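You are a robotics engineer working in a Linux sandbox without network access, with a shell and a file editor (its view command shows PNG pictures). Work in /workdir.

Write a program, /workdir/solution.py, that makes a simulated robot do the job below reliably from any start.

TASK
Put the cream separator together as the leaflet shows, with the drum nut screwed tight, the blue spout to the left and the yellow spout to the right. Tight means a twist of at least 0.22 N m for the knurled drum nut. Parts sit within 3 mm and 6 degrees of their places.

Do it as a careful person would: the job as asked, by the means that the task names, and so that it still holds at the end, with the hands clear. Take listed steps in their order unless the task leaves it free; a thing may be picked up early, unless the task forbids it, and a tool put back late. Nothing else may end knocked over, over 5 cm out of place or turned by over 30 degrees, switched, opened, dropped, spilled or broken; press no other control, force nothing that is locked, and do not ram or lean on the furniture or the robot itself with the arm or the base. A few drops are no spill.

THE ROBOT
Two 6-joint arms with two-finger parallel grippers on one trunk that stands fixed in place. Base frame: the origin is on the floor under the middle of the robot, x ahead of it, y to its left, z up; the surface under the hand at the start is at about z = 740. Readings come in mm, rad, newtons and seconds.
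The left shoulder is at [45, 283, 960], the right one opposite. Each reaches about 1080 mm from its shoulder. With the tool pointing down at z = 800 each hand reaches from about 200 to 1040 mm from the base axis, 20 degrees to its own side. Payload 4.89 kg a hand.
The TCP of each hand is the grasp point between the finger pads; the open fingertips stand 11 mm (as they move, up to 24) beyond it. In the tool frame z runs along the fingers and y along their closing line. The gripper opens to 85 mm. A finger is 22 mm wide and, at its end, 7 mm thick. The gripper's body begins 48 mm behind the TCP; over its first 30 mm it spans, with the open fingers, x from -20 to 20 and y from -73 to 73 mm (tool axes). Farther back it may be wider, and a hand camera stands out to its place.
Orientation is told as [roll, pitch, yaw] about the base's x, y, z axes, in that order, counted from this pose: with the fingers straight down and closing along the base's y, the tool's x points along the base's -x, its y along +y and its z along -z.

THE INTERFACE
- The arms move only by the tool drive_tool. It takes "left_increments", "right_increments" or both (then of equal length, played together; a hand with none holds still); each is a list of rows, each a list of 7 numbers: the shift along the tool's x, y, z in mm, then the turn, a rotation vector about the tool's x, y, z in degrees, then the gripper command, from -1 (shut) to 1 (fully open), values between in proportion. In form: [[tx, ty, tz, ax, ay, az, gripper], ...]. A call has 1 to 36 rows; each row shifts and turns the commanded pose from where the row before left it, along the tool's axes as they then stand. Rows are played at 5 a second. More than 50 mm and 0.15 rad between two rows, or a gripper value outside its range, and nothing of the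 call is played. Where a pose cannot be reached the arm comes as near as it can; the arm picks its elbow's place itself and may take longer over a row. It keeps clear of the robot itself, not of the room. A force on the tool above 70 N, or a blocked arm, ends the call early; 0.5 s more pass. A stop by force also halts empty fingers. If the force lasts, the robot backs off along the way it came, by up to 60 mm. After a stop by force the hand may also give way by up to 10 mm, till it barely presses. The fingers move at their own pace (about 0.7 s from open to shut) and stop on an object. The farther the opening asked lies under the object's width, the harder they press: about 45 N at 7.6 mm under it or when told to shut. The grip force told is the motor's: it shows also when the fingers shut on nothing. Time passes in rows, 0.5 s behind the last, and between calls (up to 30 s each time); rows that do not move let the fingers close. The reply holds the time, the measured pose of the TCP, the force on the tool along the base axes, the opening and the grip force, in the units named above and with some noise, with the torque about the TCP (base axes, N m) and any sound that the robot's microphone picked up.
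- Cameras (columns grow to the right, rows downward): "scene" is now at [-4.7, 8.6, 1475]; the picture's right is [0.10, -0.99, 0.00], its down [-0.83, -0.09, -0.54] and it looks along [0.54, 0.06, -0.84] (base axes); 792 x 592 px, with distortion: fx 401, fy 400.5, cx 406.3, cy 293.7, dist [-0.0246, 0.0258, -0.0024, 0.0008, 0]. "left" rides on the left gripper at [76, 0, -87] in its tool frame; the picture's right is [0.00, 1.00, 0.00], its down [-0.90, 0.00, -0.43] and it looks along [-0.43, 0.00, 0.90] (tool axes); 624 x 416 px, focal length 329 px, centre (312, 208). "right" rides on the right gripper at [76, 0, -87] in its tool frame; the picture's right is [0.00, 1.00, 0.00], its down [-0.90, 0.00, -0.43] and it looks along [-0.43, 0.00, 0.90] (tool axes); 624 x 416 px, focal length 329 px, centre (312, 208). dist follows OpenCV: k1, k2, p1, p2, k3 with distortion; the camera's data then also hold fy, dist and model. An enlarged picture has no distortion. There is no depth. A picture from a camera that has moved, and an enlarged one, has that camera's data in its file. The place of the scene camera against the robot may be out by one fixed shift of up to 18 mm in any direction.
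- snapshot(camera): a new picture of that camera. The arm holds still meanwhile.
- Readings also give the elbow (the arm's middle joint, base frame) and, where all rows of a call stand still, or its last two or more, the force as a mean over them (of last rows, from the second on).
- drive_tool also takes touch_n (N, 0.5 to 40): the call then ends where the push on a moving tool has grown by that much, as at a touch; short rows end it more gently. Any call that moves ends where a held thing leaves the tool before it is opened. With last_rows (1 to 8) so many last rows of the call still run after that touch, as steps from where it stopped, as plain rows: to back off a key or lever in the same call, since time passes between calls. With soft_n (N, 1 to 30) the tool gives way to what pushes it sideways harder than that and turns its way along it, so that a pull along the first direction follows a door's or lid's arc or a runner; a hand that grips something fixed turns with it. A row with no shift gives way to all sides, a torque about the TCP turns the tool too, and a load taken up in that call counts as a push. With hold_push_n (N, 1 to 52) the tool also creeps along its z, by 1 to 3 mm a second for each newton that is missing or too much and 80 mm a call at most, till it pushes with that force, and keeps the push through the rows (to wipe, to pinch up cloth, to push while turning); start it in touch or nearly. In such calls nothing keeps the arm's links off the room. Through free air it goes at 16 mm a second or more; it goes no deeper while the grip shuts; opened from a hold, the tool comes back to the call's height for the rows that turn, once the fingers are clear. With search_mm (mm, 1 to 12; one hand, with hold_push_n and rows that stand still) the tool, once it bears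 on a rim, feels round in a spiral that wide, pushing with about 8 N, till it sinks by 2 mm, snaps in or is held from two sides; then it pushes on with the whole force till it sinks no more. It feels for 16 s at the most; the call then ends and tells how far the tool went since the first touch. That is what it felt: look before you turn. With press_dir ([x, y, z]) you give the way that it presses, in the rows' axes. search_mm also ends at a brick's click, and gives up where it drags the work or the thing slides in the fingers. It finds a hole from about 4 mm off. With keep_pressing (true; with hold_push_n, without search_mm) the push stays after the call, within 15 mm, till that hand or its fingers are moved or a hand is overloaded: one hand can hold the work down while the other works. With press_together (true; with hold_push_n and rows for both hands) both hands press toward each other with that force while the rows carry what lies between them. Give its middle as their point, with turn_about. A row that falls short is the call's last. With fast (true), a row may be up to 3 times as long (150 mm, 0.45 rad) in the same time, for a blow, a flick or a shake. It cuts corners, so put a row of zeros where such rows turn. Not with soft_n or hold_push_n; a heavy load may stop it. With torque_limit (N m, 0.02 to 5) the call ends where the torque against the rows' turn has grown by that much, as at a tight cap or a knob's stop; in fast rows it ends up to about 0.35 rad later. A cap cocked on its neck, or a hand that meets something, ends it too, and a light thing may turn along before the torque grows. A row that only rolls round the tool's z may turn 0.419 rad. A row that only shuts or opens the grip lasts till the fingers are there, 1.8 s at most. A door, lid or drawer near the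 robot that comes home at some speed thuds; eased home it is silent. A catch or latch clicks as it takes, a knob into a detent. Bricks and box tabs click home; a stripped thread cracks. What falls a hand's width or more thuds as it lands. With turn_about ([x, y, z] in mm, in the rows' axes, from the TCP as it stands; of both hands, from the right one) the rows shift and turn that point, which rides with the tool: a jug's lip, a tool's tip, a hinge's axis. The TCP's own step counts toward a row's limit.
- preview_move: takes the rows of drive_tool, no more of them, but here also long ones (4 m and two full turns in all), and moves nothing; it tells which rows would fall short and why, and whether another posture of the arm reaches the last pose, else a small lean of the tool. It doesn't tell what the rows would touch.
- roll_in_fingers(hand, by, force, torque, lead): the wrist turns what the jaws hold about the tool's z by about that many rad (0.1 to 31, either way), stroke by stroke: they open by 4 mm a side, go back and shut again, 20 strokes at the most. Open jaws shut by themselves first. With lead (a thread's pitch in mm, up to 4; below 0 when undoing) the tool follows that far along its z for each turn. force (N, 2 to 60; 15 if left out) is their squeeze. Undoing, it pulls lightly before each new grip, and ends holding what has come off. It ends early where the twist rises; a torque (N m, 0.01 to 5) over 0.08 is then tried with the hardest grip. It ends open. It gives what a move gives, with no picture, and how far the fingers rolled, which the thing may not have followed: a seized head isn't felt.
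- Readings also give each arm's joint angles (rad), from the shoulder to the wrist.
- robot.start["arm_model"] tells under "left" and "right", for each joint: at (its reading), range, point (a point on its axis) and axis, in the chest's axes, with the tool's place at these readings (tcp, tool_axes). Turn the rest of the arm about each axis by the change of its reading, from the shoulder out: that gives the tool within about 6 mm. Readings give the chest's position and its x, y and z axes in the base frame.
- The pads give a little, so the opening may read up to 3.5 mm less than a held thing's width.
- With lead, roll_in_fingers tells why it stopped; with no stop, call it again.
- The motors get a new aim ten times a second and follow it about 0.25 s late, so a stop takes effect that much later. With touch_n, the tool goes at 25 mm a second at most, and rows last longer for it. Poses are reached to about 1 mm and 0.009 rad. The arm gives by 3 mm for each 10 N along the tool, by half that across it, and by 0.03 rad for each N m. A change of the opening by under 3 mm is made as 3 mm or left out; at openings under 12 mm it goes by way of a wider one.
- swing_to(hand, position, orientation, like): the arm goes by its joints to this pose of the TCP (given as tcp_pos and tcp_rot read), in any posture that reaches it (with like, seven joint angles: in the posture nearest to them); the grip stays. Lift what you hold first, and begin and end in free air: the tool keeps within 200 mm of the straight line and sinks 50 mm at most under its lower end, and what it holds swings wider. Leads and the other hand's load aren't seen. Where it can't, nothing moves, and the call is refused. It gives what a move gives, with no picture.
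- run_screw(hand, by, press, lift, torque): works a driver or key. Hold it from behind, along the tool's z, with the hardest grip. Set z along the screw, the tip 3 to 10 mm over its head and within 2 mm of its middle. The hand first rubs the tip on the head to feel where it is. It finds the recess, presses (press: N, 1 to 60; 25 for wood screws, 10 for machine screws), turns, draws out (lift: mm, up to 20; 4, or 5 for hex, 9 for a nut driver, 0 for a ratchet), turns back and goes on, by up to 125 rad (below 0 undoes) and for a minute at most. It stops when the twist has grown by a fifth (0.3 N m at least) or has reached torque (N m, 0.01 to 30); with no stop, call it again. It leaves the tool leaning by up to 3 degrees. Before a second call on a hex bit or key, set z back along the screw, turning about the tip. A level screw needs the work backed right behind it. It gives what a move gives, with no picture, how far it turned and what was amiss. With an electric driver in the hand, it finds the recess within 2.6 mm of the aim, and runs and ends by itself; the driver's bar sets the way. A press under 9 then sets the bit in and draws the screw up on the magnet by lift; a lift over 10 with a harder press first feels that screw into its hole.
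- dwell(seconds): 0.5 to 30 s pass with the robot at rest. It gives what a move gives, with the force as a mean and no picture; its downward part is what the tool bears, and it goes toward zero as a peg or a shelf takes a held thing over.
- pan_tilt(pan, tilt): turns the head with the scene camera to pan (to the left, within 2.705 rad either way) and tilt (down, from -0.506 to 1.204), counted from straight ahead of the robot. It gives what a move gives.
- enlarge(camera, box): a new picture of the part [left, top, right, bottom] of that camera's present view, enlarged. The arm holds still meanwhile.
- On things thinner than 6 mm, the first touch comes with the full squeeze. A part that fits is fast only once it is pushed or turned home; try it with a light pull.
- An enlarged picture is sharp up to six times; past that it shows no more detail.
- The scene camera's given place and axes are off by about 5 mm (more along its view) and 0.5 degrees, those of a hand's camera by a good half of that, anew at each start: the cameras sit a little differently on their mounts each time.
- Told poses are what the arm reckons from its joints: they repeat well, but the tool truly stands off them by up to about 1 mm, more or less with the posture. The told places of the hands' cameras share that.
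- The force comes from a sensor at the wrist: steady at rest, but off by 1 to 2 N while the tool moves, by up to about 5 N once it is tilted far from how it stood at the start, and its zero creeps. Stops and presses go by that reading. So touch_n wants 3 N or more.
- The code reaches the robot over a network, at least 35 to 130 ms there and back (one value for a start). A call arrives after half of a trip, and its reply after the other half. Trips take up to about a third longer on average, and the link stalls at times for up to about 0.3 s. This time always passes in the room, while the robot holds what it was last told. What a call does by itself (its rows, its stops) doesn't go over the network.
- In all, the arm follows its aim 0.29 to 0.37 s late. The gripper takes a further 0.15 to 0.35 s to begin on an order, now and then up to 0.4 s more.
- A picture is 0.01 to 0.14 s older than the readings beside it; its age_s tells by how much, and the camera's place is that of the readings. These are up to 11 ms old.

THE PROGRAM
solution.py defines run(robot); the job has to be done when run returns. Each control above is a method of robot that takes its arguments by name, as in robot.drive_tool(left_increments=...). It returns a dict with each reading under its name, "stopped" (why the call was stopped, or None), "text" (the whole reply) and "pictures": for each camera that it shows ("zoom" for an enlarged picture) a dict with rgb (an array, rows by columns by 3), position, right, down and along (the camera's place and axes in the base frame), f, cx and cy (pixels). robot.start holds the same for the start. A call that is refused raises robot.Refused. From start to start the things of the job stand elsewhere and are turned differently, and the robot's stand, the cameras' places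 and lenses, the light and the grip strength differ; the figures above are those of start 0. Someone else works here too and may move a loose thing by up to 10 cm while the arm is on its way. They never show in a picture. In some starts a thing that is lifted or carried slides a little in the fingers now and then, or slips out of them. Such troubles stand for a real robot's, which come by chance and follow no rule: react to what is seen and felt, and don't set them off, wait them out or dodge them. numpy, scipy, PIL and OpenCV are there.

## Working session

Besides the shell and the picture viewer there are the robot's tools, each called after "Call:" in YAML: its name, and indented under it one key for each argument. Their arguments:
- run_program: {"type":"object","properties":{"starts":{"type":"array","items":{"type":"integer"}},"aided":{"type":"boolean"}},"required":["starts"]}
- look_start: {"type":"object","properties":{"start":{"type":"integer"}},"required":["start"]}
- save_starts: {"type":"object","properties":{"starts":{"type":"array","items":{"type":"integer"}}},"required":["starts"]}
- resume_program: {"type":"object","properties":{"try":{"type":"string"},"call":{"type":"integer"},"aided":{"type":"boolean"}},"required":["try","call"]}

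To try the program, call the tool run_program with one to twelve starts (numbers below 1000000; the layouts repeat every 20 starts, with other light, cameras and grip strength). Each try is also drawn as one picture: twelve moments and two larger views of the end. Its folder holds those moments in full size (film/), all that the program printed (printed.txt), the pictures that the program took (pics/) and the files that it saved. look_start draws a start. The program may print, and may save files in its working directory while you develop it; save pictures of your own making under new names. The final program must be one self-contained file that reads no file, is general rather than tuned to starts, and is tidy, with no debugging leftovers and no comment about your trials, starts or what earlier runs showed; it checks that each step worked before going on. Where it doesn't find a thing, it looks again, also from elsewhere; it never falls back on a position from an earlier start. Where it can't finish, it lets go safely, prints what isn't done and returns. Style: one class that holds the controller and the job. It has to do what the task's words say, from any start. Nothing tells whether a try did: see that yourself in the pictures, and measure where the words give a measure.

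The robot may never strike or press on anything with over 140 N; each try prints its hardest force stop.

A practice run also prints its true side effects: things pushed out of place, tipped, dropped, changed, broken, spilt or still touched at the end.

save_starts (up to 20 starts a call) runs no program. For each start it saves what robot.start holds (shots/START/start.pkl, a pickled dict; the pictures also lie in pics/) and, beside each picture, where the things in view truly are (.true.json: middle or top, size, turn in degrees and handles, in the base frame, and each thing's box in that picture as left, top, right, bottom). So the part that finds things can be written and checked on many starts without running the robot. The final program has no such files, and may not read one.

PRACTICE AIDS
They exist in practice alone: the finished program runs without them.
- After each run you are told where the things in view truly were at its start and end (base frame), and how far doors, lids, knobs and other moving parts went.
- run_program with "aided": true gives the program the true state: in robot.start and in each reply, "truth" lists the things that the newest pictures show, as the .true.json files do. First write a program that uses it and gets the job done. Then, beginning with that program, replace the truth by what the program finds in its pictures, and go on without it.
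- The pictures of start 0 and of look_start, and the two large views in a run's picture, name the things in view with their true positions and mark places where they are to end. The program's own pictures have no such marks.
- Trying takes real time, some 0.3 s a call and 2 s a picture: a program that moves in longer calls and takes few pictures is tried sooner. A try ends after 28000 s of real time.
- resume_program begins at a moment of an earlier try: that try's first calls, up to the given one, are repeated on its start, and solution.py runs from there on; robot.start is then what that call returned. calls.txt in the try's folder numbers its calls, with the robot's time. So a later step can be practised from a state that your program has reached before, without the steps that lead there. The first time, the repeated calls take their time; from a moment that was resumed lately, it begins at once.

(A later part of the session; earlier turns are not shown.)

```bash
cd /workdir && cat src/a_head.py src/b_motion.py
```

```text
"""Assembles a cream separator with two arms, guided by the hand cameras and by touch.

Every part is a body of revolution. Its pose is the middle of its foot (pos) and a rotation (rot)
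whose z is the part's axis and whose x points along its tube, notches or lugs. Lengths are in mm,
angles in degrees.
"""
from collections import Counter
from functools import cache
from itertools import product
from types import SimpleNamespace as Record

import cv2
import numpy as np
from scipy.ndimage import (distance_transform_edt, gaussian_filter, gaussian_filter1d, label,
                           maximum_filter)
from scipy.optimize import least_squares
from scipy.spatial.transform import Rotation

TABLE = 740.0
UP = np.array([0.0, 0.0, 1.0])
LEVEL = np.eye(3)
TOOL_DOWN = np.diag([-1.0, 1.0, -1.0])
CAMERA_PLACE = np.array([76.0, 0.0, -86.5])
CAMERA_AXES = np.array([[0, 1, 0], [-0.9026, 0, -0.4305], [-0.4305, 0, 0.9026]]).T
PICTURE = np.array([624, 416])
SHOULDER = np.array([60.0, 420.0, 960.0])
UPPER_ARM = 425
FOREARM = 392
WALL_GAP = 95
SIDE = {'left': 1, 'right': -1}
NEAR = (2, 2, 1, 0, 0, 0)
SURVEY_SHIFTS = (0, 60, -50)
# Where a hand's camera looks at the motor from: distance, yaw, tilt and offset to the side.
STANDS = [(200, -80, 5, 0), (260, 0, -25, -60), (200, 80, 5, 0), (200, 0, 15, 45),
          (200, -45, -10, 0), (200, 45, -10, 0), (300, 0, 0, 60)]

# Colours against the table's, as logarithms (brightness, red over green, blue over green),
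# and how far each may stray.
COLOURS = {
    'cloth': ((0.0, 0.0, 0.0), (0.4, 0.07, 0.09)),
    'white': ((0.6, 0.07, 0.12), (0.22, 0.12, 0.15)),
    'paper': ((0.5, 0.1, 0.08), (0.2, 0.13, 0.17)),
    'dark': ((-0.8, 0.05, 0.12), (0.35, 0.15, 0.2)),
    'steel': ((0.1, 0.08, 0.05), (0.6, 0.16, 0.25)),
    'blue': ((-0.55, -0.45, 0.55), (0.4, 0.2, 0.2)),
    'yellow': ((-0.2, 0.3, -1.1), (0.45, 0.15, 0.4)),
    'brass': ((0.2, 0.25, -0.6), (0.5, 0.2, 0.5)),
    'orange': ((0.1, 0.65, -0.5), (0.4, 0.2, 0.3)),
    'red': ((0.0, 0.8, -0.05), (0.4, 0.2, 0.2)),
    'green': ((-0.6, -0.6, -0.2), (0.4, 0.17, 0.17)),
}

# body: the outline of the half section as (radius, height). rings: its edges that a picture shows.
# tints: rings of known colour. bar: (radius, height, half width) along the tube, lugs or notches.
# rests: the heights over the table at which it may lie. plain: how well its rings match in a good
# picture. The most distinct parts come first.
PARTS = {
    'motor': Record(
        body=[(0, 0), (77, 0), (77, 22), (63.7, 72), (63.7, 104), (61.3, 104), (61.3, 66),
              (48.7, 66), (48.7, 74), (0, 74)],
        rings=[(63.5, 104), (61.3, 104), (48.5, 74)], tints=[(30, 74, 'dark')],
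        bar=[(43, 80, 3.3), (44.5, 80, 3.3), (46, 80, 3.3)], rests=[0], plain=0.85),
    'bowl': Record(
        body=[(0, 0), (25, 0), (25, 7), (65, 22), (85, 50), (91, 82), (87.5, 82), (82, 50),
              (63, 25), (25, 10), (10.7, 10), (10.7, 26.5), (8.6, 26.5), (8.6, 3), (0, 3)],
        rings=[(91.1, 82), (87.6, 82), (10.8, 26.5), (8.5, 26.5)], tints=[(63, 25, 'steel')],
        bar=[], rests=[0], plain=0.85),
    'blue spout': Record(
        body=[(0, 0), (61, 0), (63.7, 6), (63.7, 52), (61.4, 52), (61.4, 30), (45, 35),
              (26.7, 74), (24.1, 74), (24.1, 5), (0, 5)],
        rings=[(63.5, 52), (61.4, 52), (26.8, 74), (24.2, 74)], tints=[(36, 54, 'blue')],
        bar=[(85, 35.5, 8.6), (100, 33, 7.9), (113, 31, 7.3)], rests=[0], plain=0.85),
    'yellow spout': Record(
        body=[(0, 0), (61, 0), (63.7, 6), (63.7, 32), (61.4, 32), (61.4, 10), (45, 15),
              (26.7, 46), (24.1, 46), (24.1, 5), (0, 5)],
        rings=[(63.5, 32), (61.4, 32), (26.8, 46), (24.2, 46)], tints=[(36, 31, 'yellow')],
        bar=[(85, 16.5, 8.6), (100, 14, 7.9), (113, 12, 7.3)], rests=[0], plain=0.85),
    'chamber': Record(
        body=[(58.5, 0), (60.5, 0), (60.5, 6), (64, 6), (64, 8.5), (28.7, 30.7), (28.7, 62),
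              (26.7, 62), (26.7, 33), (0, 33), (0, 28), (27, 28), (58.5, 8)],
        rings=[(63.9, 7.5), (28.7, 62), (26.6, 62)], tints=[(46, 19.5, 'white')],
        bar=[], rests=[0], plain=0.85),
    'base': Record(
        body=[(0, 0), (46.8, 0), (46.8, 8), (32, 8), (32, 11), (15, 11), (15, 29.5), (11.8, 29.5),
              (11.8, 105), (10.3, 105.5), (10.3, 117.5), (9.2, 119), (0, 119)],
        rings=[(46.8, 8), (31.9, 11), (9.3, 119), (6.9, 119)], tints=[(40, 8, 'steel')],
        bar=[(43, 8, 4.2), (44.3, 8, 4.2), (45.6, 8, 4.2)], rests=[0], plain=0.75),
    'hood': Record(
        body=[(37, 0), (38.7, 0), (38.7, 51), (17, 80), (17, 91), (15.8, 92), (12.3, 92),
              (12.3, 80), (37, 50)],
        rings=[(15.9, 92), (12.3, 92), (38.6, 51), (38.7, 0.5)], tints=[(28, 66, 'steel')],
        bar=[], rests=[0], plain=0.65),
    'seal': Record(
        body=[(33.7, 0), (37.7, 0), (38.5, 1), (38.5, 5), (37.7, 6), (33.7, 6), (32.8, 5),
              (32.8, 1)],
        rings=[(38.5, 5), (32.8, 5), (38.5, 1), (32.8, 1), (37.7, 6), (33.7, 6)],
        tints=[(35.7, 6, 'red')], bar=[], rests=[16, 0], plain=0.75),
    'float': Record(
        body=[(0, 0), (20, 0), (22, 2), (22, 12.4), (19.8, 14), (6.5, 14), (6.5, 23), (5.6, 24),
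              (0, 24)],
        rings=[(21.8, 12), (21.8, 2), (19.8, 14), (5.5, 24)], tints=[(15, 14, 'orange')],
        bar=[], rests=[0], plain=0.85),
    'parting disc': Record(
        body=[(30, 0), (31, 0), (15.4, 21), (15.4, 30), (12.3, 30), (12.3, 21)],
        rings=[(15.4, 30), (12.3, 30), (30.8, 0.3)], tints=[(23, 11, 'green')],
        bar=[], rests=[0], plain=0.85),
    'disc': Record(
        body=[(28, 0), (29.3, 0), (15.4, 19), (15.4, 27), (12.3, 27), (12.3, 19)],
        rings=[(15.4, 27), (12.3, 27), (28.9, 0.3)], tints=[(22, 10.5, 'steel')],
        bar=[], rests=[0], plain=0.85),
    'nut': Record(
        body=[(11.4, 0), (18.5, 0), (18.5, 13), (17.9, 14), (11.4, 14)],
        rings=[(17.9, 14), (11.4, 14), (18.5, 0.7), (11.4, 0)], tints=[(15, 14, 'brass')],
        bar=[], rests=[0], plain=0.85),
    'stopper': Record(
        body=[(0, 1), (5.5, 1), (7, 3), (7, 17), (10, 17), (10, 19.5), (4.9, 23.5), (4.9, 80),
              (9, 80), (10.8, 82), (10.8, 97.5), (9, 99.5), (0, 99.5)],
        rings=[(10.9, 97.5), (10.9, 82.5), (10.8, 19.5), (7.6, 3)],
        tints=[(6, 100, 'dark'), (8, 22.5, 'dark')], bar=[], rests=[6, 0], plain=0.45),
}

# The usual grip. height: of the fingertips over the part's foot. wall: the radius of the wall that
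# is pinched, or 0 for a grip across the axis. tilts: of the tool. width, opening, release: the
# fingers' gap on the part, before and after.
# For a part that is hemmed in or has fallen over: other grips as (wall, height, width), and leans
# at which it may be left on the table: first those from which it rights itself, then its side.
GRIPS = {
    'base': Record(height=84, wall=0, tilts=[0], width=24, opening=46, release=42,
                   others=[(0, 45, 24), (0, 70, 24)], leans=[0, 15, 30]),
    'seal': Record(height=0.6, wall=35.6, tilts=[-45], width=5.5, opening=17, release=13,
                   others=[(35.6, 4, 5.5)], leans=[0, 15, 30, 45]),
    'disc': Record(height=20.5, wall=0, tilts=[0], width=30.5, opening=48, release=42,
                   others=[(0, 23.5, 30.5), (0, 0.5, 58)], leans=[0, 15, 30, 45, 117]),
    'parting disc': Record(height=22.5, wall=0, tilts=[0], width=30.5, opening=48, release=42,
                           others=[(0, 26, 30.5), (0, 0.5, 61.5)], leans=[0, 15, 30, 45, 117]),
    'hood': Record(height=82.5, wall=0, tilts=[0], width=34, opening=52, release=46,
                   others=[(0, 87, 34), (0, 40, 77)], leans=[0, 15, 25, 90]),
    'nut': Record(height=2, wall=0, tilts=[0], width=37.4, opening=54, release=54,
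                  others=[(0, 7, 37.4)], leans=[0, 15, 30, 45]),
    'blue spout': Record(height=39, wall=62.5, tilts=[0], width=4, opening=17, release=14,
                         others=[(62.5, 46, 4), (62.5, 10, 4)], leans=[0, 15, 30, 45]),
    'yellow spout': Record(height=19, wall=62.5, tilts=[0], width=4, opening=17, release=14,
                           others=[(62.5, 26, 4), (60, 2, 4)], leans=[0, 15, 30, 45, 60]),
    'chamber': Record(height=42, wall=0, tilts=[0, -15, 15], width=57.5, opening=74, release=70,
                      others=[(0, 50, 57.5)], leans=[0, 15, 30, 45, 123]),
    'float': Record(height=16, wall=0, tilts=[0, -12, 12], width=12.8, opening=28, release=17,
                    others=[(0, 20, 12.8), (0, 7, 44)], leans=[0, 15, 30, 45]),
    'bowl': Record(height=14, wall=0, tilts=[0], width=21, opening=38, release=34,
                   others=[(0, 21, 21), (88.5, 74, 4)], leans=[0, 15]),
    'stopper': Record(height=80, wall=0, tilts=[0], width=22, opening=42, release=38,
                      others=[(0, 90, 22), (0, 62, 9.8)], leans=[0]),
}

# In the finished separator. height: of the part's foot over the table. on: the part that centres
# it. shows: the least evidence in a picture that it is there.
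SEATS = {
    'base': Record(height=74, on='motor', shows=0.6),
    'seal': Record(height=82, on='base', shows=0.28),
    'disc': Record(height=86.5, on='base', shows=0.5),
    'parting disc': Record(height=135, on='base', shows=0.14),
    'hood': Record(height=88, on='base', shows=0.75),
    'nut': Record(height=180, on='base', shows=0.5),
    'blue spout': Record(height=98, on='motor', shows=0.35),
    'yellow spout': Record(height=144, on='motor', shows=0.4),
    'chamber': Record(height=170, on='motor', shows=0.35),
    'float': Record(height=201, on='chamber', shows=0.24),
    'bowl': Record(height=224, on='motor', shows=0.6),
    'stopper': Record(height=233, on='bowl', shows=0.8),
}
DISC_PITCH = 8.0
NUT_TRAVEL = 6.0
NUT_TORQUE = 0.35
ORDER = ['base', 'seal'] + ['disc'] * 6 + ['parting disc', 'hood', 'nut', 'blue spout',
                                           'yellow spout', 'chamber', 'float', 'bowl', 'stopper']


class SeparatorJob:
    def __init__(self, robot):
        self.robot = robot
        self.state = robot.start
        self.aim = {hand: self.pose(hand) for hand in SIDE}
        self.opening = {hand: 85.0 for hand in SIDE}
        self.offsets = {hand: np.zeros(6) for hand in SIDE}
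        self.axis = {hand: np.zeros(2) for hand in SIDE}
        self.cloth = {}
        self.edges_of_table = 240, 940, -490, 790
        self.leaflet = None
        self.board = []
        self.loose = []
        self.stack = []
        self.mistaken = []
        self.hand = None
        self.hold = None
        self.load = None
        self.tight = False

    # ------------------------------------------------------------------ moving

    def call(self, control, **arguments):
        reply = getattr(self.robot, control)(**arguments)
        if 'left_tcp_pos' in reply:
            self.state = reply
        return reply

    def pose(self, hand):
        rot = Rotation.from_euler('xyz', self.state[hand + '_tcp_rot']).as_matrix() @ TOOL_DOWN
        return np.array(self.state[hand + '_tcp_pos'], float), rot

    @staticmethod
    def yaw(rot):
        return np.degrees(np.arctan2(-rot[0, 1], rot[1, 1]))

    def path(self, start, goals, pace):
        """Poses at most a row apart through the goals; the wrist never turns through the back."""
        poses = []
        for goal in goals:
            yaws = self.yaw(start[1]), self.yaw(goal[1])
            first, last = self.turn('z', -yaws[0]) @ start[1], self.turn('z', -yaws[1]) @ goal[1]
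            swing = Rotation.from_matrix(first.T @ last).as_rotvec()
            angle = np.radians(abs(yaws[1] - yaws[0])) + np.linalg.norm(swing)
            count = int(np.ceil(max(np.linalg.norm(goal[0] - start[0]) / pace, angle / 0.145, 0.5)))
            for share in np.arange(1, count + 1) / count:
                rot = self.turn('z', np.interp(share, (0, 1), yaws)) @ first
                poses.append((start[0] + share * (goal[0] - start[0]),
                              rot @ Rotation.from_rotvec(share * swing).as_matrix()))
            start = goal
        return poses

    def rows(self, hand, start, poses):
        rows = []
        for pos, rot in poses:
            spin = np.degrees(Rotation.from_matrix(start[1].T @ rot).as_rotvec())
            row = np.r_[(pos - start[0]) @ start[1], spin, self.opening[hand] / 42.5 - 1]
            rows.append(row.tolist())
            start = pos, rot
        return rows

    def drive(self, paths, **options):
        """Plays poses for one or both hands. Tells why it stopped early, or None."""
        length = max(map(len, paths.values()))
        paths = {hand: poses + poses[-1:] * (length - len(poses)) for hand, poses in paths.items()}
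        for first in range(0, length, 36):
            pieces = {hand: poses[first:first + 36] for hand, poses in paths.items()}
            rows = {hand + '_increments': self.rows(hand, self.aim[hand], poses)
                    for hand, poses in pieces.items()}
            stopped = self.call('drive_tool', **rows, **options)['stopped']
            for hand, poses in pieces.items():
                self.aim[hand] = self.pose(hand) if stopped or 'soft_n' in options else poses[-1]
            if stopped:
                return stopped
        return None

    def move(self, goals, pace=45):
        """Moves hands through free air: goals holds a list of poses for each."""
        paths = {hand: self.path(self.aim[hand], poses, pace) + poses[-1:]
                 for hand, poses in goals.items()}
        stopped = self.drive(paths)
        if stopped:
            raise RuntimeError(stopped)
        for hand in goals:
            # The aim is known only by reckoning, so it is drawn toward the readings.
            (aim, aim_rot), (pos, rot) = self.aim[hand], self.pose(hand)
            if np.linalg.norm(pos - aim) > 8:
                self.aim[hand] = pos, rot
                raise RuntimeError(f'the {hand} arm fell short')
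            error = Rotation.from_matrix(rot @ aim_rot.T).as_rotvec()
            self.aim[hand] = (aim + 0.4 * (pos - aim),
                              Rotation.from_rotvec(0.4 * error).as_matrix() @ aim_rot)

    def feel(self, hand, pos, rot, gentle=0.0, **options):
        """Moves until it gets there or touches something; the last stretch (mm) goes gently."""
        way = pos - self.aim[hand][0]
        near = pos - way * min(gentle / max(np.linalg.norm(way), 1e-6), 1), rot
        poses = self.path(self.aim[hand], [near], 5) + self.path(near, [(pos, rot)], 2)
        return self.drive({hand: poses}, touch_n=6, **options)

    def grip(self, hand, opening):
        self.opening[hand] = opening
        self.drive({hand: [self.aim[hand]]})
        return self.state[hand + '_width']

    def reachable(self, hand, goals):
        start, poses = self.aim[hand], []
        for goal in goals:
            leg = self.path(start, [goal], 60)
            poses += leg[::-1][::6][::-1]
            start = goal
        rows = self.rows(hand, self.aim[hand], poses)
        return 'every row is in reach' in self.call('preview_move', **{hand + '_increments': rows})

    # ------------------------------------------------------------------ keeping clear

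    @cache
    def hand_balls(self, opening):
        """The gripper and its camera as balls (x, y, z, radius) in the tool frame."""
        balls = [(0, 0, -88, 40), (0, 0, -150, 44), (0, 0, -242, 60), (60, 0, -105, 15),
                 (85, 0, -97, 20), (-48, 0, -102, 24)]
        for box in self.finger_boxes(opening):
            radius = np.diff(box).min() / 2
            lines = [np.linspace(low + radius, high - radius, round((high - low) / radius / 1.4))
                     for low, high in box]
            finger = [(*p, radius) for p in product(*lines)] + [(*p, 0) for p in product(*box)]
            balls += [(x, side * y, z, r) for x, y, z, r in finger for side in (1, -1)]
        return np.array(balls)

    @cache
    def part_balls(self, name):
        """A part's surface as balls in its own frame."""
        body = np.array(PARTS[name].body)
        outline = np.vstack([np.linspace(a, b, int(np.linalg.norm(b - a) / 15) + 1, endpoint=False)
                             for a, b in zip(body, np.roll(body, -1, 0))])
        points = np.vstack([self.circle(r, z, np.linspace(0, 360, 4 * int(r / 9 + 2) + 1))
                            for r, z in outline])
        tube = [(r, 0, z, half) for r, z, half in PARTS[name].bar if 'spout' in name]
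        return np.vstack([np.c_[points, np.zeros(len(points))], *tube])

    @staticmethod
    def placed(balls, pos, rot):
        return np.c_[pos + balls[:, :3] @ rot.T, balls[:, 3]]

    @staticmethod
    def arm(hand, pos, rot):
        """The wrist and forearm as balls, and how far (mm) the arm is from its limits of reach."""
        side, wrist = SIDE[hand], pos - 242 * rot[:, 2]
        shoulder = SHOULDER * [1, side, 1]
        out = (wrist - shoulder)[:2]
        bearing = np.arctan2(out[1], out[0]) + side * np.arcsin(134 / max(np.hypot(*out), 135))
        across = np.array([-np.sin(bearing), np.cos(bearing), 0])
        inward = np.cross(across, rot[:, 2])
        joint = wrist + 100 * inward / np.linalg.norm(inward)
        heel = joint + 127 * side * across
        span = np.linalg.norm(heel - shoulder)
        bend = np.arccos(np.clip((FOREARM ** 2 + span ** 2 - UPPER_ARM ** 2) / (2 * FOREARM * span),
                                 -1, 1))
        forearm = Rotation.from_rotvec(bend * across).apply((shoulder - heel) / span)
        balls = [(*joint, 60), (*heel, 60), (*heel + 100 * forearm, 45), (*heel + 190 * forearm, 45)]
        return np.array(balls), min(span - 155, UPPER_ARM + FOREARM - span - 5)

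    def sweep(self, hand, poses, opening, held=None):
        """The balls of a hand, its arm and what it holds at each pose."""
        own = self.hand_balls(round(opening))
        if held is not None:
            own = np.vstack([own, self.placed(self.part_balls(held.name), held.pos, held.rot)])
        return np.array([np.vstack([self.placed(own, *pose), self.arm(hand, *pose)[0]])
                         for pose in poses])

    def distance(self, thing, points):
        """How far points are from a part."""
        local = (points - thing.pos) @ thing.rot
        gaps = self.outside(thing.name, local)
        if 'spout' in thing.name:
            radii, heights, _ = np.transpose(PARTS[thing.name].bar)
            along = np.clip(local[..., 0], 60, 115)
            tube = np.stack([along, 0 * along, np.interp(along, radii, heights)], -1)
            gaps = np.minimum(gaps, np.linalg.norm(local - tube, axis=-1) - 9)
        return gaps

    def gaps(self, balls, things, board=True):
        """For each set of balls the least gap to the things, the leaflet and the drying board."""
        points = balls[..., :3]
        x, y, z = np.moveaxis(points - TABLE * UP, -1, 0)
        gaps = [np.full(x.shape, 500.0)] + [self.distance(thing, points) for thing in things]
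        if self.leaflet:
            front, right, left = self.leaflet
            gaps.append(np.max([0.96 * (front - 10 - x) + 0.27 * z, right - y, y - left, z - 270], 0))
        if board:
            gaps += [np.maximum(np.hypot(x - u, y - v) - 52, z - 18) for u, v in self.board]
        return (np.min(gaps, 0) - balls[..., 3]).min(-1)

    @staticmethod
    def over_table(balls):
        return (balls[..., 2] - balls[..., 3]).min(-1) - TABLE

    def clearance(self, hand, poses, opening, things, board=True):
        """The least gap of a hand at these poses to things, walls and the limits of its reach.

        Only the fingers may come close to the table.
        """
        balls = self.sweep(hand, poses, opening)
        if self.over_table(balls).min() < 0.3:
            return -1
        x, y, _, radius = balls.T
        _, back, right, left = self.edges_of_table
        walls = np.min([back + 20 - x, y - right + WALL_GAP, left + WALL_GAP - y], 0) - radius
        return min(self.gaps(balls, things, board).min(), walls.min(),
                   self.over_table(balls[balls[..., 3] > 12]),
                   *(self.arm(hand, *pose)[1] for pose in poses))

    @staticmethod
    def carried(held, pose):
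        """Where a part that is held (its pose in the tool frame) is at a pose of the tool."""
        return Record(name=held.name, pos=pose[0] + pose[1] @ held.pos, rot=pose[1] @ held.rot)

    @staticmethod
    def in_tool(thing, pose):
        pos, rot = pose
        return Record(name=thing.name, pos=(thing.pos - pos) @ rot, rot=rot.T @ thing.rot)

    def route(self, hand, goal):
        """A way over everything to a pose; a part is carried no higher than it has to be."""
        start, held = self.aim[hand], self.load if hand == self.hand else None
        level = (min if held else max)(start[0][2], goal[0][2])
        ends = [(np.r_[pos[:2], level], rot) for pos, rot in (start, goal)]
        poses = ends[:1] + self.path(ends[0], ends[1:], 30)
        opening = self.state[hand + '_width']
        balls = self.sweep(hand, poses, opening if held else max(opening, self.opening[hand]), held)
        rises = np.zeros(len(poses))
        for _ in range(40):
            raised = balls + rises[:, None, None] * [0, 0, 1, 0]
            gaps = np.minimum(self.gaps(raised, self.stack + self.loose), self.over_table(raised))
            if gaps.min() > 14:
                break
            rises = self.hill(np.maximum(rises, maximum_filter((rises + 10) * (gaps <= 14), 3)))
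        rises[[0, -1]] = np.maximum(rises[[0, -1]], [start[0][2] - level, goal[0][2] - level])
        rises = self.hill(rises)
        corners = np.r_[True, np.diff(rises, 2) != 0, True]
        return [(pos + rise * UP, rot) for (pos, rot), rise, corner in zip(poses, rises, corners)
                if corner] + [goal]

    @staticmethod
    def hill(heights):
        """A profile with its dips filled."""
        return np.minimum(np.maximum.accumulate(heights), np.maximum.accumulate(heights[::-1])[::-1])

    def travel(self, hand, pos, rot, opening=None):
        if opening is not None:
            self.opening[hand] = opening
        self.move({hand: self.route(hand, (pos, rot))}, 35 if self.load else 45)

    def park(self, hand):
        pos = np.array([430.0, 370 * SIDE[hand], 1100])
        if np.linalg.norm(self.aim[hand][0] - pos) > 20:
            self.travel(hand, pos, self.tool(), 85)

    def use(self, hand):
        """Takes the other hand out of the way."""
        self.park('right' if hand == 'left' else 'left')
        self.hand = hand
```

```bash
cd /workdir && cat src/c_vision.py src/d_scene.py
```

```text
    # ------------------------------------------------------------------ geometry

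    @staticmethod
    def turn(axis, angle):
        return Rotation.from_euler(axis, angle, degrees=True).as_matrix()

    @staticmethod
    def wrap(angle, period=360):
        return (angle + period / 2) % period - period / 2

    @staticmethod
    def heading(rot):
        return np.degrees(np.arctan2(rot[1, 0], rot[0, 0]))

    @staticmethod
    def lean(rot):
        return np.degrees(np.arccos(np.clip(rot[2, 2], -1, 1)))

    @staticmethod
    def circle(radius, height, angles):
        """Points round a part's axis; the arguments broadcast against each other."""
        radius, height, angles = np.broadcast_arrays(radius, height, np.radians(angles))
        return np.stack([radius * np.cos(angles), radius * np.sin(angles), height], -1)

    @staticmethod
    def tip(width):
        """How far the fingertips stand beyond the TCP at an opening."""
        return np.sqrt(57.5 ** 2 - (width / 2 - 5.5) ** 2) - 33

    def tool(self, yaw=0.0, tilt=0.0):
        """Orientation of a tool that points down; tilt leans the fingers away from the camera."""
        return self.turn('z', yaw) @ self.turn('y', -tilt) @ TOOL_DOWN

    @staticmethod
    def size(name):
        """A part's radius and height."""
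        return np.max(PARTS[name].body, 0)

    def middle(self, thing):
        return thing.pos + thing.rot[:, 2] * self.size(thing.name)[1] / 2

    def bottom(self, thing):
        """The height of a part's lowest point."""
        return TABLE + self.over_table(self.placed(self.part_balls(thing.name), thing.pos, thing.rot))

    def finger_boxes(self, width):
        """One finger as boxes (x, y and z ranges in the tool frame); the other mirrors it."""
        gap, tip = width / 2, self.tip(width)
        return [((-11, 11), (gap, gap + 7.5), (tip - 12, tip)),
                ((-11, 11), (gap, gap + 14), (tip - 38, tip - 12)),
                ((-14, 14), (gap + 3, gap + 32), (tip - 56, tip - 38)),
                ((-19, 19), (min(gap + 3, 14), 62 + gap / 4), (-85, tip - 56))]

    # ------------------------------------------------------------------ pictures

    def make_view(self, hand, picture, tcp, width):
        """A picture with its camera's corrected place; what the fingers hide is blanked."""
        left, _, right = np.linalg.svd(np.array([picture[k] for k in ('right', 'down', 'along')]).T)
        tool = left @ right @ CAMERA_AXES.T
        view = Record(hand=hand, image=picture['rgb'].astype(np.float32), f=picture['f'],
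                      centre=np.array([picture['cx'], picture['cy']]), tool=(tcp, tool))
        self.mount(view, self.offsets[hand])
        hidden = np.zeros(view.image.shape[:2], np.uint8)
        for box in self.finger_boxes(width):
            corners = np.stack(np.meshgrid(*box), -1).reshape(-1, 3)
            for side in (1, -1):
                outline = self.project(view, tcp + (corners * [1, side, 1]) @ tool.T)
                cv2.fillConvexPoly(hidden, cv2.convexHull(outline.astype(np.int32)), 1)
        margin = 1 + 2 * int(view.f / 160)
        view.image[cv2.dilate(hidden, np.ones((margin, margin), np.uint8)) > 0] = np.nan
        return view

    @staticmethod
    def mount(view, offset):
        """Corrects a view for how its camera sits on the hand (shift in mm, turn in mrad)."""
        tcp, tool = view.tool
        view.origin = tcp + tool @ (CAMERA_PLACE + offset[:3])
        view.axes = tool @ CAMERA_AXES @ Rotation.from_rotvec(offset[3:] * 1e-3).as_matrix()

    @staticmethod
    def project(view, points):
        local = (points - view.origin) @ view.axes
        return local[..., :2] / np.maximum(local[..., 2:], 5) * view.f + view.centre

    def sample(self, view, points, image=None):
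        """Colours at a 2-D array of points; NaN where the view doesn't show them."""
        pixels = (self.project(view, points) - 0.5).astype(np.float32)
        return cv2.remap(view.image if image is None else image, pixels, None, cv2.INTER_LINEAR,
                         borderValue=(np.nan,) * 3)

    @staticmethod
    @cache
    def field(name):
        """The signed distance from a part's half section, at 4 cells a mm from 60 mm below it."""
        section = np.zeros((960, 620), np.uint8)
        cv2.fillPoly(section, [np.int32((np.array(PARTS[name].body) + [0, 60]) * 4)], 1)
        return np.float32(distance_transform_edt(1 - section) - distance_transform_edt(section)) / 4

    def outside(self, name, points):
        """How far points in a part's frame lie outside its body."""
        radius, height = np.hypot(points[..., 0], points[..., 1]), points[..., 2] + 60
        column, row = np.minimum(radius, 154), np.clip(height, 0, 239)
        return (self.field(name)[(row * 4).astype(int), (column * 4).astype(int)]
                + np.hypot(radius - column, height - row))

    def exposed(self, name, points, eye):
        """Which points of a part its own body doesn't hide from an eye; all in the part's frame."""
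        rays = eye - points
        rays /= np.linalg.norm(rays, axis=-1, keepdims=True)
        steps = np.arange(1.5, min(2 * self.size(name).max(), 130), dtype=np.float32)[:, None]
        path = np.float32(points[..., None, :]) + np.float32(rays[..., None, :]) * steps
        return self.outside(name, path).min(-1) > -0.4

    # ------------------------------------------------------------------ finding parts

    def candidates(self, name, view, pos, rot, reach, step, count=1):
        """The places in the plane of a part's foot where its rings match a picture best."""
        scale = view.f / np.linalg.norm(pos - view.origin)
        image = cv2.GaussianBlur(view.image, (0, 0), max(0.4 * step * scale, 0.5))
        half = int(reach / step)
        match = seen = 0
        for height in {z for _, z in PARTS[name].rings}:
            radii = [r / step for r, z in PARTS[name].rings if z == height]
            rim = int(max(radii)) + 2
            line = np.arange(-half - rim, half + rim + 1) * step
            plane = np.stack(np.broadcast_arrays(line[None], line[:, None], height), -1)
            patch = self.sample(view, pos + plane @ rot.T, image)
            gy, gx = np.gradient(patch, axis=(0, 1))
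            xx, yy, xy = (gx * gx).sum(-1), (gy * gy).sum(-1), (gx * gy).sum(-1)
            power = xx + yy + 40
            y, x = np.mgrid[-rim:rim + 1, -rim:rim + 1]
            ring = sum(np.clip(1 - abs(np.hypot(x, y) - r), 0, 1) / (2 * np.pi * r) for r in radii)
            twice = 2 * np.arctan2(y, x)
            along, across, valid = (
                cv2.filter2D(np.nan_to_num(field).astype(np.float32), -1,
                             (ring * kernel).astype(np.float32))[rim:-rim, rim:-rim]
                for field, kernel in (((xx - yy) / power, np.cos(twice)),
                                      (2 * xy / power, np.sin(twice)), (np.isfinite(power), 1)))
            match, seen = match + along + across, seen + valid
        match = match / np.maximum(seen, 0.6 * len(PARTS[name].rings)) / PARTS[name].plain
        rows, columns = np.nonzero(match == maximum_filter(match, int(15 / step)))
        best = np.argsort(-match[rows, columns])[:count]
        return [(match[i, j], pos + rot @ [(j - half) * step, (i - half) * step, 0])
                for i, j in zip(rows[best], columns[best])]

    def outline(self, name, eye, whole):
        """The curves of a part that show as edges: points, tangents and which of them an eye sees.

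        These are the rings of an upright part, or else (whole) all its corners and both flanks.
        """
        body = np.array(PARTS[name].body)
        rings = body[body[:, 0] > 0] if whole else np.array(PARTS[name].rings)
        angles = np.arange(0, 360, 3.0)
        points = self.circle(rings[:, :1], rings[:, 1:], angles)
        tangents = self.circle(1, 0 * rings[:, 1:], angles + 90)
        real = np.ones(points.shape[:2], bool)
        if whole:
            sides = np.roll(body, -1, 0) - body
            lengths = np.linalg.norm(sides, axis=1) * (sides[:, 1] > 0)
            ends = np.r_[0, np.cumsum(lengths)]
            marks = (np.arange(120) + 0.5) / 120 * ends[-1]
            side = np.searchsorted(ends, marks) - 1
            radius, height = (body[side] + sides[side] * ((marks - ends[side]) / lengths[side])[:, None]).T
            slope = sides[side, 0] / sides[side, 1]
            cosine = (radius + slope * (eye[2] - height)) / np.hypot(*eye[:2])
            angles = np.degrees(np.arctan2(eye[1], eye[0]) + [[1], [-1]] * np.arccos(cosine.clip(-1, 1)))
            points = np.vstack([points, self.circle(radius, height, angles)])
            tangents = np.vstack([tangents, self.circle(slope, 1, angles)])
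            real = np.vstack([real, [abs(cosine) < 1] * 2])
        return points, tangents, real & self.exposed(name, points, eye)

    def edges(self, name, view, pos, rot, window, whole=False):
        """The edges in a picture that lie within a window (mm) of a part's outline."""
        points, tangents, shown = self.outline(name, (view.origin - pos) @ rot, whole)
        pixels = self.project(view, pos + points @ rot.T)
        tangent = self.project(view, pos + (points + 0.01 * tangents) @ rot.T) - pixels
        normal = tangent[..., ::-1] * [1, -1] / (np.linalg.norm(tangent, axis=-1)[..., None] + 1e-9)
        scale = view.f / np.maximum((pos + points @ rot.T - view.origin) @ view.axes[:, 2], 5)
        pitch = np.maximum(window * scale, 1.2) / 10
        steps = np.arange(-16, 17)
        probes = pixels[:, :, None] + normal[:, :, None] * (pitch[..., None] * steps)[..., None]
        colours = cv2.remap(view.image, (probes - 0.5).astype(np.float32).reshape(-1, 33, 2), None,
                            cv2.INTER_LINEAR, borderValue=(np.nan,) * 3).reshape(-1, 120, 33, 3)
        slope = gaussian_filter(colours, (0, 0.7, 1.5, 0), order=(0, 0, 1, 0), truncate=3,
                                mode=('nearest', 'wrap', 'nearest', 'nearest'))[:, :, 5:-5]
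        slope = np.linalg.norm(slope, axis=-1) / pitch[..., None]
        shown &= np.isfinite(slope).all(-1)
        slope = np.nan_to_num(slope)
        peaks = (slope[..., 1:-1] > slope[..., :-2]) & (slope[..., 1:-1] >= slope[..., 2:])
        merit = peaks * np.sqrt(slope[..., 1:-1]) * np.exp(-(steps[6:-6] / 12) ** 2)
        best = merit.argmax(-1)[..., None]
        before, peak, after = (np.take_along_axis(slope, best + k, -1)[..., 0] for k in range(3))
        shift = best[..., 0] - 10 + (after - before) / (2 * (2 * peak - before - after) + 1e-9)
        found = shown & peaks.any(-1) & (peak > 1.5)
        return Record(view=view, points=points[found], normal=normal[found], scale=scale[found],
                      pixels=(pixels + normal * (pitch * shift)[..., None])[found],
                      weight=np.sqrt(peak / (peak + 8))[found], shown=shown.sum(), total=shown.size)

    def misfit(self, edges, pos, rot):
        """How far (mm) each edge lies from its ring."""
        gaps = self.project(edges.view, pos + edges.points @ rot.T) - edges.pixels
        return (gaps * edges.normal).sum(-1) / edges.scale

    def agreement(self, name, view, pos, rot, whole):
        """Near 1 where the visible outline of a part has a picture's edges right on it."""
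        found = self.edges(name, view, pos, rot, 1.2, whole)
        hits = found.weight @ (abs(self.misfit(found, pos, rot)) < 0.2 + 0.4 / found.scale)
        if whole:
            return hits / max(found.shown, 150) / 0.75
        return hits / max(found.shown, found.total / 4) / PARTS[name].plain

    def fit(self, name, views, pos, rot, play, frame=None, whole=False, windows=(2.0, 1.2, 0.8)):
        """Fits a part's outline to pictures, and tells how well it matches them.

        play: how far the pose may be off, as shifts along and turns about the axes of frame, a pose.
        """
        play = np.array(play, float)
        pivot, axes = frame or (pos, LEVEL)

        def moved(change):
            change = change * play
            spin = Rotation.from_rotvec(np.radians(axes @ change[3:])).as_matrix()
            return pivot + spin @ (pos - pivot) + axes @ change[:3], spin @ rot

        def residuals(change):
            pose = moved(change)
            gaps = np.concatenate([self.misfit(e, *pose) * e.weight for e in found]) / (window / 6)
            return np.concatenate([np.sign(gaps) * np.sqrt(np.log1p(gaps ** 2)), 3 * change])

        fits, loose = [], np.eye(6)[(play > 0.6 * windows[0]) & (len(views) == 1)]
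        for change in [np.zeros(6)] + [sign * axis for axis in loose for sign in (1, -1)]:
            for window in windows:
                found = [self.edges(name, view, *moved(change), window, whole) for view in views]
                change = least_squares(residuals, change, x_scale=1 / np.maximum(play, 0.1),
                                       max_nfev=15).x
            seen = Record(name=name)
            seen.pos, seen.rot = moved(change)
            seen.match = (np.mean([self.agreement(name, view, seen.pos, seen.rot, whole)
                                   for view in views]) - 0.01 * change @ change)
            fits.append(seen)
            if seen.match > 0.85:
                break
        return max(fits, key=lambda seen: seen.match)

    def tint_match(self, colours, hand, colour):
        """0 to 1: how much pixels look like a named colour."""
        ratio = np.log((colours + 5) / (self.cloth[hand] + 5))
        look = np.stack([ratio.mean(-1), ratio[..., 0] - ratio[..., 1],
                         ratio[..., 2] - ratio[..., 1]], -1)
        usual, spread = COLOURS[colour]
        return 1 / (1 + ((((look - usual) / spread) ** 2).sum(-1) / 6) ** 2)

    def likeness(self, name, view, pos, rot=LEVEL):
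        """0 to 1: how well the colours in a picture go with a part at this pose."""
        shares = []
        for radius, height, colour in PARTS[name].tints:
            points = self.circle(radius, height, np.arange(0, 360, 10.0))
            colours = self.sample(view, (pos + points @ rot.T)[None])[0]
            shown = np.isfinite(colours[:, 0]) & self.exposed(name, points, (view.origin - pos) @ rot)
            if shown.sum() > 4:
                shares.append(np.median(self.tint_match(colours[shown], view.hand, colour)))
        return np.mean(shares) if shares else 0.0

    def aligned(self, thing, view):
        """A part's rotation with its x along the tube, lugs or notches that a picture shows."""
        angles = np.arange(0, 360, 0.5)
        contrast = []
        for radius, height, half in PARTS[thing.name].bar:
            across = np.degrees(half * np.linspace(-1.9, 1.9, 20) / radius)
            points = self.circle(radius, height, angles[:, None] + across)
            colours = self.sample(view, thing.pos + points @ thing.rot.T)
            one = colours[:, 5:8].mean(1) - colours[:, 2:5].mean(1)
            other = colours[:, 12:15].mean(1) - colours[:, 15:18].mean(1)
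            bar = np.sqrt(np.maximum((one * other).sum(-1), 0))
            if 'spout' in thing.name:
                bar *= self.tint_match(colours[:, 6:14].mean(1), view.hand, thing.name.split()[0])
            eye = (view.origin - thing.pos) @ thing.rot
            contrast.append(np.nan_to_num(bar) * self.exposed(thing.name, points[:, 10] + UP, eye))
        contrast = gaussian_filter1d(np.mean(contrast, 0), 1.5, mode='wrap')
        ends = [0] if 'spout' in thing.name else [0, 360]
        joint = sum(np.sqrt(np.roll(maximum_filter(contrast, 7, mode='wrap'), end)) for end in ends)
        near = gaussian_filter1d(joint, 3, mode='wrap').argmax() + np.arange(-12, 13)
        peaks = [contrast[(near + end) % 720] for end in ends]
        if min(peak.max() for peak in peaks) < 6:
            return None
        peaks = [np.maximum(peak - 0.5 * peak.max(), 0) for peak in peaks]
        return thing.rot @ self.turn('z', np.mean([peak @ near / peak.sum() / 2 for peak in peaks]))

    def along_tube(self, spout, views):
        """A spout's rotation by the first view that shows its tube."""
        turns = (self.aligned(spout, view) for view in views)
        return next((rot for rot in turns if rot is not None), spout.rot)

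    def label_side(self, motor, views):
        """The motor's rotation with its y pointing away from the green label."""
        greens = []
        for middle in (-90, 90):
            points = self.circle(np.array([[75.5], [73], [70.5]]), np.array([[28], [38], [48]]),
                                 middle + np.arange(-20, 21, 2.0))
            shares = []
            for view in views:
                eye = (view.origin - motor.pos) @ motor.rot
                colours = self.sample(view, motor.pos + points @ motor.rot.T)
                shown = np.isfinite(colours[..., 0]) & self.exposed('motor', points, eye)
                shares += list(self.tint_match(colours[shown], view.hand, 'green'))
            greens.append(np.mean(shares) if len(shares) > 20 else 0.15)
        return motor.rot if greens[0] > greens[1] else motor.rot @ self.turn('z', 180)

    def conflicts(self, name, pos, view, others):
        """Whether a part seen at pos would stand in another one or be hidden by it."""
        radius, height = self.size(name)
        top = pos + height * UP
        for other in others:
            other_radius, other_height = self.size(other.name)
            if np.linalg.norm((other.pos - pos)[:2]) < 0.7 * (radius + other_radius):
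                return True
            rise = max(other.pos[2] + other_height - top[2], 0) / (view.origin[2] - top[2])
            sight = top + (view.origin - top) * np.linspace(0, rise, 20)[:, None]
            if np.linalg.norm((sight - other.pos)[:, :2], axis=1).min() < other_radius:
                return True
        return False

    def identify(self, views, names, known):
        """Finds the named parts upright on the table in survey pictures, away from known things."""
        ranked, found = [], []
        for name in dict.fromkeys(names):
            options = []
            for view in views:
                below = np.array([view.origin[0] + 30, view.origin[1], TABLE + PARTS[name].rests[0]])
                for score, pos in self.candidates(name, view, below, LEVEL, 310, 1.5, 16):
                    options.append((score * self.likeness(name, view, pos), pos, view))
            for score, pos, view in options:
                second = [s for s, p, v in options if v is not view and np.linalg.norm(p - pos) < 7]
                ranked.append((score + 0.25 * min(max(second, default=0), score), name, pos, view))
        # The stopper's head looks like the hole in any disc, so it comes last.
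        ranked.sort(key=lambda option: (option[1] == 'stopper', -option[0]))
        for score, name, pos, view in ranked:
            wanted = score > 0.62 and sum(thing.name == name for thing in found) < names.count(name)
            mistaken = any(thing.name == name and np.linalg.norm(thing.pos - pos) < 10
                           for thing in self.mistaken)
            if wanted and not mistaken and not self.conflicts(name, pos, view, known + found):
                thing = Record(name=name, pos=pos, rot=LEVEL, match=score)
                if 'spout' in name:
                    thing.rot = self.along_tube(thing, [view] + views)
                found.append(thing)
        return found

    @staticmethod
    def table_grid(xs, ys):
        return np.stack(np.broadcast_arrays(xs[:, None], ys[None], TABLE), -1)

    @staticmethod
    def largest(mask, kernel):
        """The largest patch of a mask, without its thin parts."""
        patches, _ = label(cv2.morphologyEx(np.uint8(mask), cv2.MORPH_OPEN, np.ones(kernel)))
        return patches == 1 + np.bincount(patches.ravel(), minlength=2)[1:].argmax()

    def trace_table(self, views):
        """The table's front, back, right and left edge."""
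        xs, ys = np.arange(100, 1100, 5.0), np.arange(-900, 1000, 5.0)
        colours = [np.nan_to_num(self.sample(view, self.table_grid(xs, ys))) for view in views]
        cloth = np.any([self.tint_match(seen, view.hand, 'cloth') > 0.5
                        for seen, view in zip(colours, views)], 0)
        top = self.largest(cloth, (7, 7))
        xs, ys = xs[top.sum(1) > 20], ys[top.sum(0) > 20]
        return (xs[0], xs[-1], ys[0], ys[-1]) if len(xs) and len(ys) else self.edges_of_table

    def trace_leaflet(self, views, things):
        """The front, right and left end of the leaflet, which leans back from its foot."""
        xs, ys = np.arange(560, 1000, 5.0), np.arange(-650, 750, 5.0)
        plane = self.table_grid(xs, ys)
        white, seen = np.ones(plane.shape[:2], bool), np.zeros(plane.shape[:2], bool)
        for view in views:
            colours = self.sample(view, plane)
            shown = np.isfinite(colours[..., 0])
            paper = np.uint8(self.tint_match(np.nan_to_num(colours), view.hand, 'paper') > 0.5)
            paper = cv2.morphologyEx(paper, cv2.MORPH_OPEN, np.ones((2, 2)))
            white &= ~shown | (cv2.morphologyEx(paper, cv2.MORPH_CLOSE, np.ones((9, 9))) > 0)
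            seen |= shown
        for thing in things:
            reach = self.size(thing.name)[0] + 15
            seen &= np.linalg.norm(plane[..., :2] - thing.pos[:2], axis=-1) > reach
        sheet = self.largest(white & seen, (5, 15))
        columns = np.nonzero(sheet.any(0))[0]
        if len(columns) == 0:
            return self.leaflet
        front = np.percentile(xs[sheet[:, columns].argmax(0)], 20)
        return front, ys[columns[0]] - 12, ys[columns[-1]] + 12

    def suspects(self, name, views):
        """Spots on the table where pictures show something that no known thing accounts for."""
        front, back, right, left = self.edges_of_table
        plane = self.table_grid(np.arange(front + 20, back - 15, 4.0),
                                np.arange(right + 15, left - 12, 4.0))
        shapes = [self.placed(self.part_balls(thing.name), thing.pos, thing.rot)[:, :3]
                  for thing in self.stack + self.loose]
        shapes += [self.circle(62, TABLE, np.arange(0, 360, 20)) + [x, y, 0] for x, y in self.board]
        if self.leaflet:
            foot, *ends = self.leaflet
            shapes.append(np.array([(foot + x, y, TABLE + z) for y in ends
                                    for x, z in ((-15, 0), (55, 270), (190, 0))]))
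        busy = seen = 0
        for view in views:
            known = np.zeros(view.image.shape[:2], np.uint8)
            for shape in shapes:
                cv2.fillConvexPoly(known, cv2.convexHull(np.int32(self.project(view, shape))), 1)
            image = cv2.GaussianBlur(view.image, (0, 0), 0.8)
            slope = np.sqrt(np.sum(np.square(np.gradient(np.log(image + 20), axis=(0, 1))), (0, -1)))
            tint = self.tint_match(np.nan_to_num(image), view.hand, PARTS[name].tints[0][2])
            marks = np.float32(np.clip(slope / 0.06 - 0.5, 0, 1) * (0.3 + tint))
            marks[cv2.dilate(known, np.ones((13, 13))) > 0] = np.nan
            marks = self.sample(view, plane, cv2.blur(marks, (3, 3)))
            busy, seen = busy + np.nan_to_num(marks), seen + np.isfinite(marks)
        busy = gaussian_filter(busy / np.maximum(seen, 1), max(self.size(name)) / 12 + 2)
        peaks = (busy == maximum_filter(busy, 25)) & (busy > 0.02)
        return plane[peaks][np.argsort(-busy[peaks])[:4]]

    def matcher(self, name, view, point, places):
        """A function that rates, for a part's rotation, each of the places for its middle."""
        shrink = max(max(self.size(name)) / 45, 0.8) * view.f / np.linalg.norm(point - view.origin)
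        image = cv2.resize(view.image, None, fx=1 / shrink, fy=1 / shrink,
                           interpolation=cv2.INTER_AREA)
        gy, gx = np.gradient(image, axis=(0, 1))
        xx, yy, xy = (gx * gx).sum(-1), (gy * gy).sum(-1), (gx * gy).sum(-1)
        directions = np.nan_to_num((xx - yy + 2j * xy) / (xx + yy + 40))
        known = np.zeros(directions.shape, np.uint8)
        for thing in self.stack + self.loose:
            points, _, shown = self.outline(thing.name, (view.origin - thing.pos) @ thing.rot, False)
            for pixel in self.project(view, thing.pos + points[shown] @ thing.rot.T) / shrink:
                cv2.circle(known, np.int32(pixel), 1, 1, -1)
        directions[known > 0] *= 0.3
        spectrum = np.fft.fft2(gaussian_filter(directions, 1.0))

        def cells(pixels):
            return tuple((np.round(pixels / shrink).astype(int) % spectrum.shape[::-1]).T[::-1])

        def rate(rot):
            pos = point - rot[:, 2] * self.size(name)[1] / 2
            points, tangents, shown = self.outline(name, (view.origin - pos) @ rot, True)
            pixels, ahead = (self.project(view, pos + curve[shown] @ rot.T)
                             for curve in (points, points + 0.01 * tangents))
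            pattern = np.zeros(spectrum.shape, complex)
            pattern[cells(pixels - shrink / 2)] = -np.exp(2j * np.angle((ahead - pixels) @ [1, 1j]))
            match = np.fft.ifft2(spectrum * np.conj(np.fft.fft2(pattern))).real
            return match[shifts] / max(np.count_nonzero(pattern), 1) ** 0.7

        shifts = cells(self.project(view, places) - self.project(view, point))
        return rate

    def scan(self, name, views, point, reach):
        """The poses near a point in which a part, whichever way up, matches pictures best."""
        lines = [np.arange(-half, half, max(max(self.size(name)) / 40, 1.5)) for half in reach]
        places = point + np.stack(np.meshgrid(*lines), -1).reshape(-1, 3)
        matchers = [self.matcher(name, view, point, places) for view in views]
        options, best = [], []
        for lean in range(0, 181, 12):
            for bearing in np.linspace(0, 360, int(30 * np.sin(np.radians(lean))) + 1, False):
                rot = self.turn('z', bearing) @ self.turn('y', lean)
                match = sum(rate(rot) for rate in matchers)
                pos = places[match.argmax()] - rot[:, 2] * self.size(name)[1] / 2
                options.append(Record(name=name, pos=pos, rot=rot, match=match.max()))
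        for option in sorted(options, key=lambda option: -option.match):
            if all(option.rot[:, 2] @ other.rot[:, 2] < 0.94 for other in best):
                best.append(option)
        return best[:6]

    def overlaps(self, thing):
        """Whether a part at this pose would be a known thing over again, or stick in one."""
        points = self.placed(self.part_balls(thing.name), thing.pos, thing.rot)[:, :3]
        gaps = np.min([self.distance(other, points) for other in self.stack + self.loose], 0)
        return np.median(gaps) < 1.2 or np.percentile(gaps, 10) < -2 or self.bottom(thing) < TABLE - 5

    def recognise(self, name, views, point):
        """The pose of a part that lies anyhow near a point, from several close pictures, or None."""
        point = self.middle(self.scan(name, views, point, (45, 45, 30))[0])
        fits = []
        for seen in self.scan(name, views, point, (25, 25, 20)):
            for play, windows in ((6, (5.0, 3.0, 2.0)), (2, (2.0, 1.2, 0.8))):
                seen = self.fit(name, views, seen.pos, seen.rot, [play] * 6,
                                (self.middle(seen), LEVEL), True, windows)
            fits += [seen] if seen.match > 0.55 and not self.overlaps(seen) else []
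        if not fits:
            return None
        seen = max(fits, key=lambda seen: seen.match)
        if name in ('nut', 'seal') and self.lean(seen.rot) > 100:
            seen.pos, seen.rot = 2 * self.middle(seen) - seen.pos, seen.rot @ self.turn('x', 180)
        if 'spout' in name:
            seen.rot = self.along_tube(seen, views)
        if self.bottom(seen) < TABLE + 1.5:
            seen.pos[2] += TABLE - self.bottom(seen)
        return seen

    def calibrate(self, views, pos):
        """Finds how a hand's camera sits, and the motor's place, from several views of the motor."""
        places = [self.candidates('motor', view, pos, LEVEL, 25, 0.8)[0][1] for view in views]
        state = np.r_[np.zeros(6), pos[:2]]

        def residuals(state):
            for view in views:
                self.mount(view, state[:6])
            gaps = [self.misfit(e, np.r_[state[6:], TABLE], LEVEL) * e.weight for e in found]
            return np.concatenate(gaps + [state[:6] * 0.1])

        for softness in (1.0, 0.3, 0.2):
            places = [self.fit('motor', [view], place, LEVEL, (3, 3, 3, 0, 0, 0)).pos
                      for view, place in zip(views, places)]
            found = [self.edges('motor', v, place, LEVEL, 1.0) for v, place in zip(views, places)]
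            state = least_squares(residuals, state, loss='soft_l1', f_scale=softness).x
            places = [np.r_[state[6:], TABLE]] * len(views)
        return state[:6], places[0], np.median(abs(residuals(state)))

    def table_colour(self, views):
        plane = self.table_grid(np.arange(290, 660, 5.0), np.arange(-450, 620, 5.0))
        return np.nanmedian([self.sample(view, plane) for view in views], (0, 1, 2))
```

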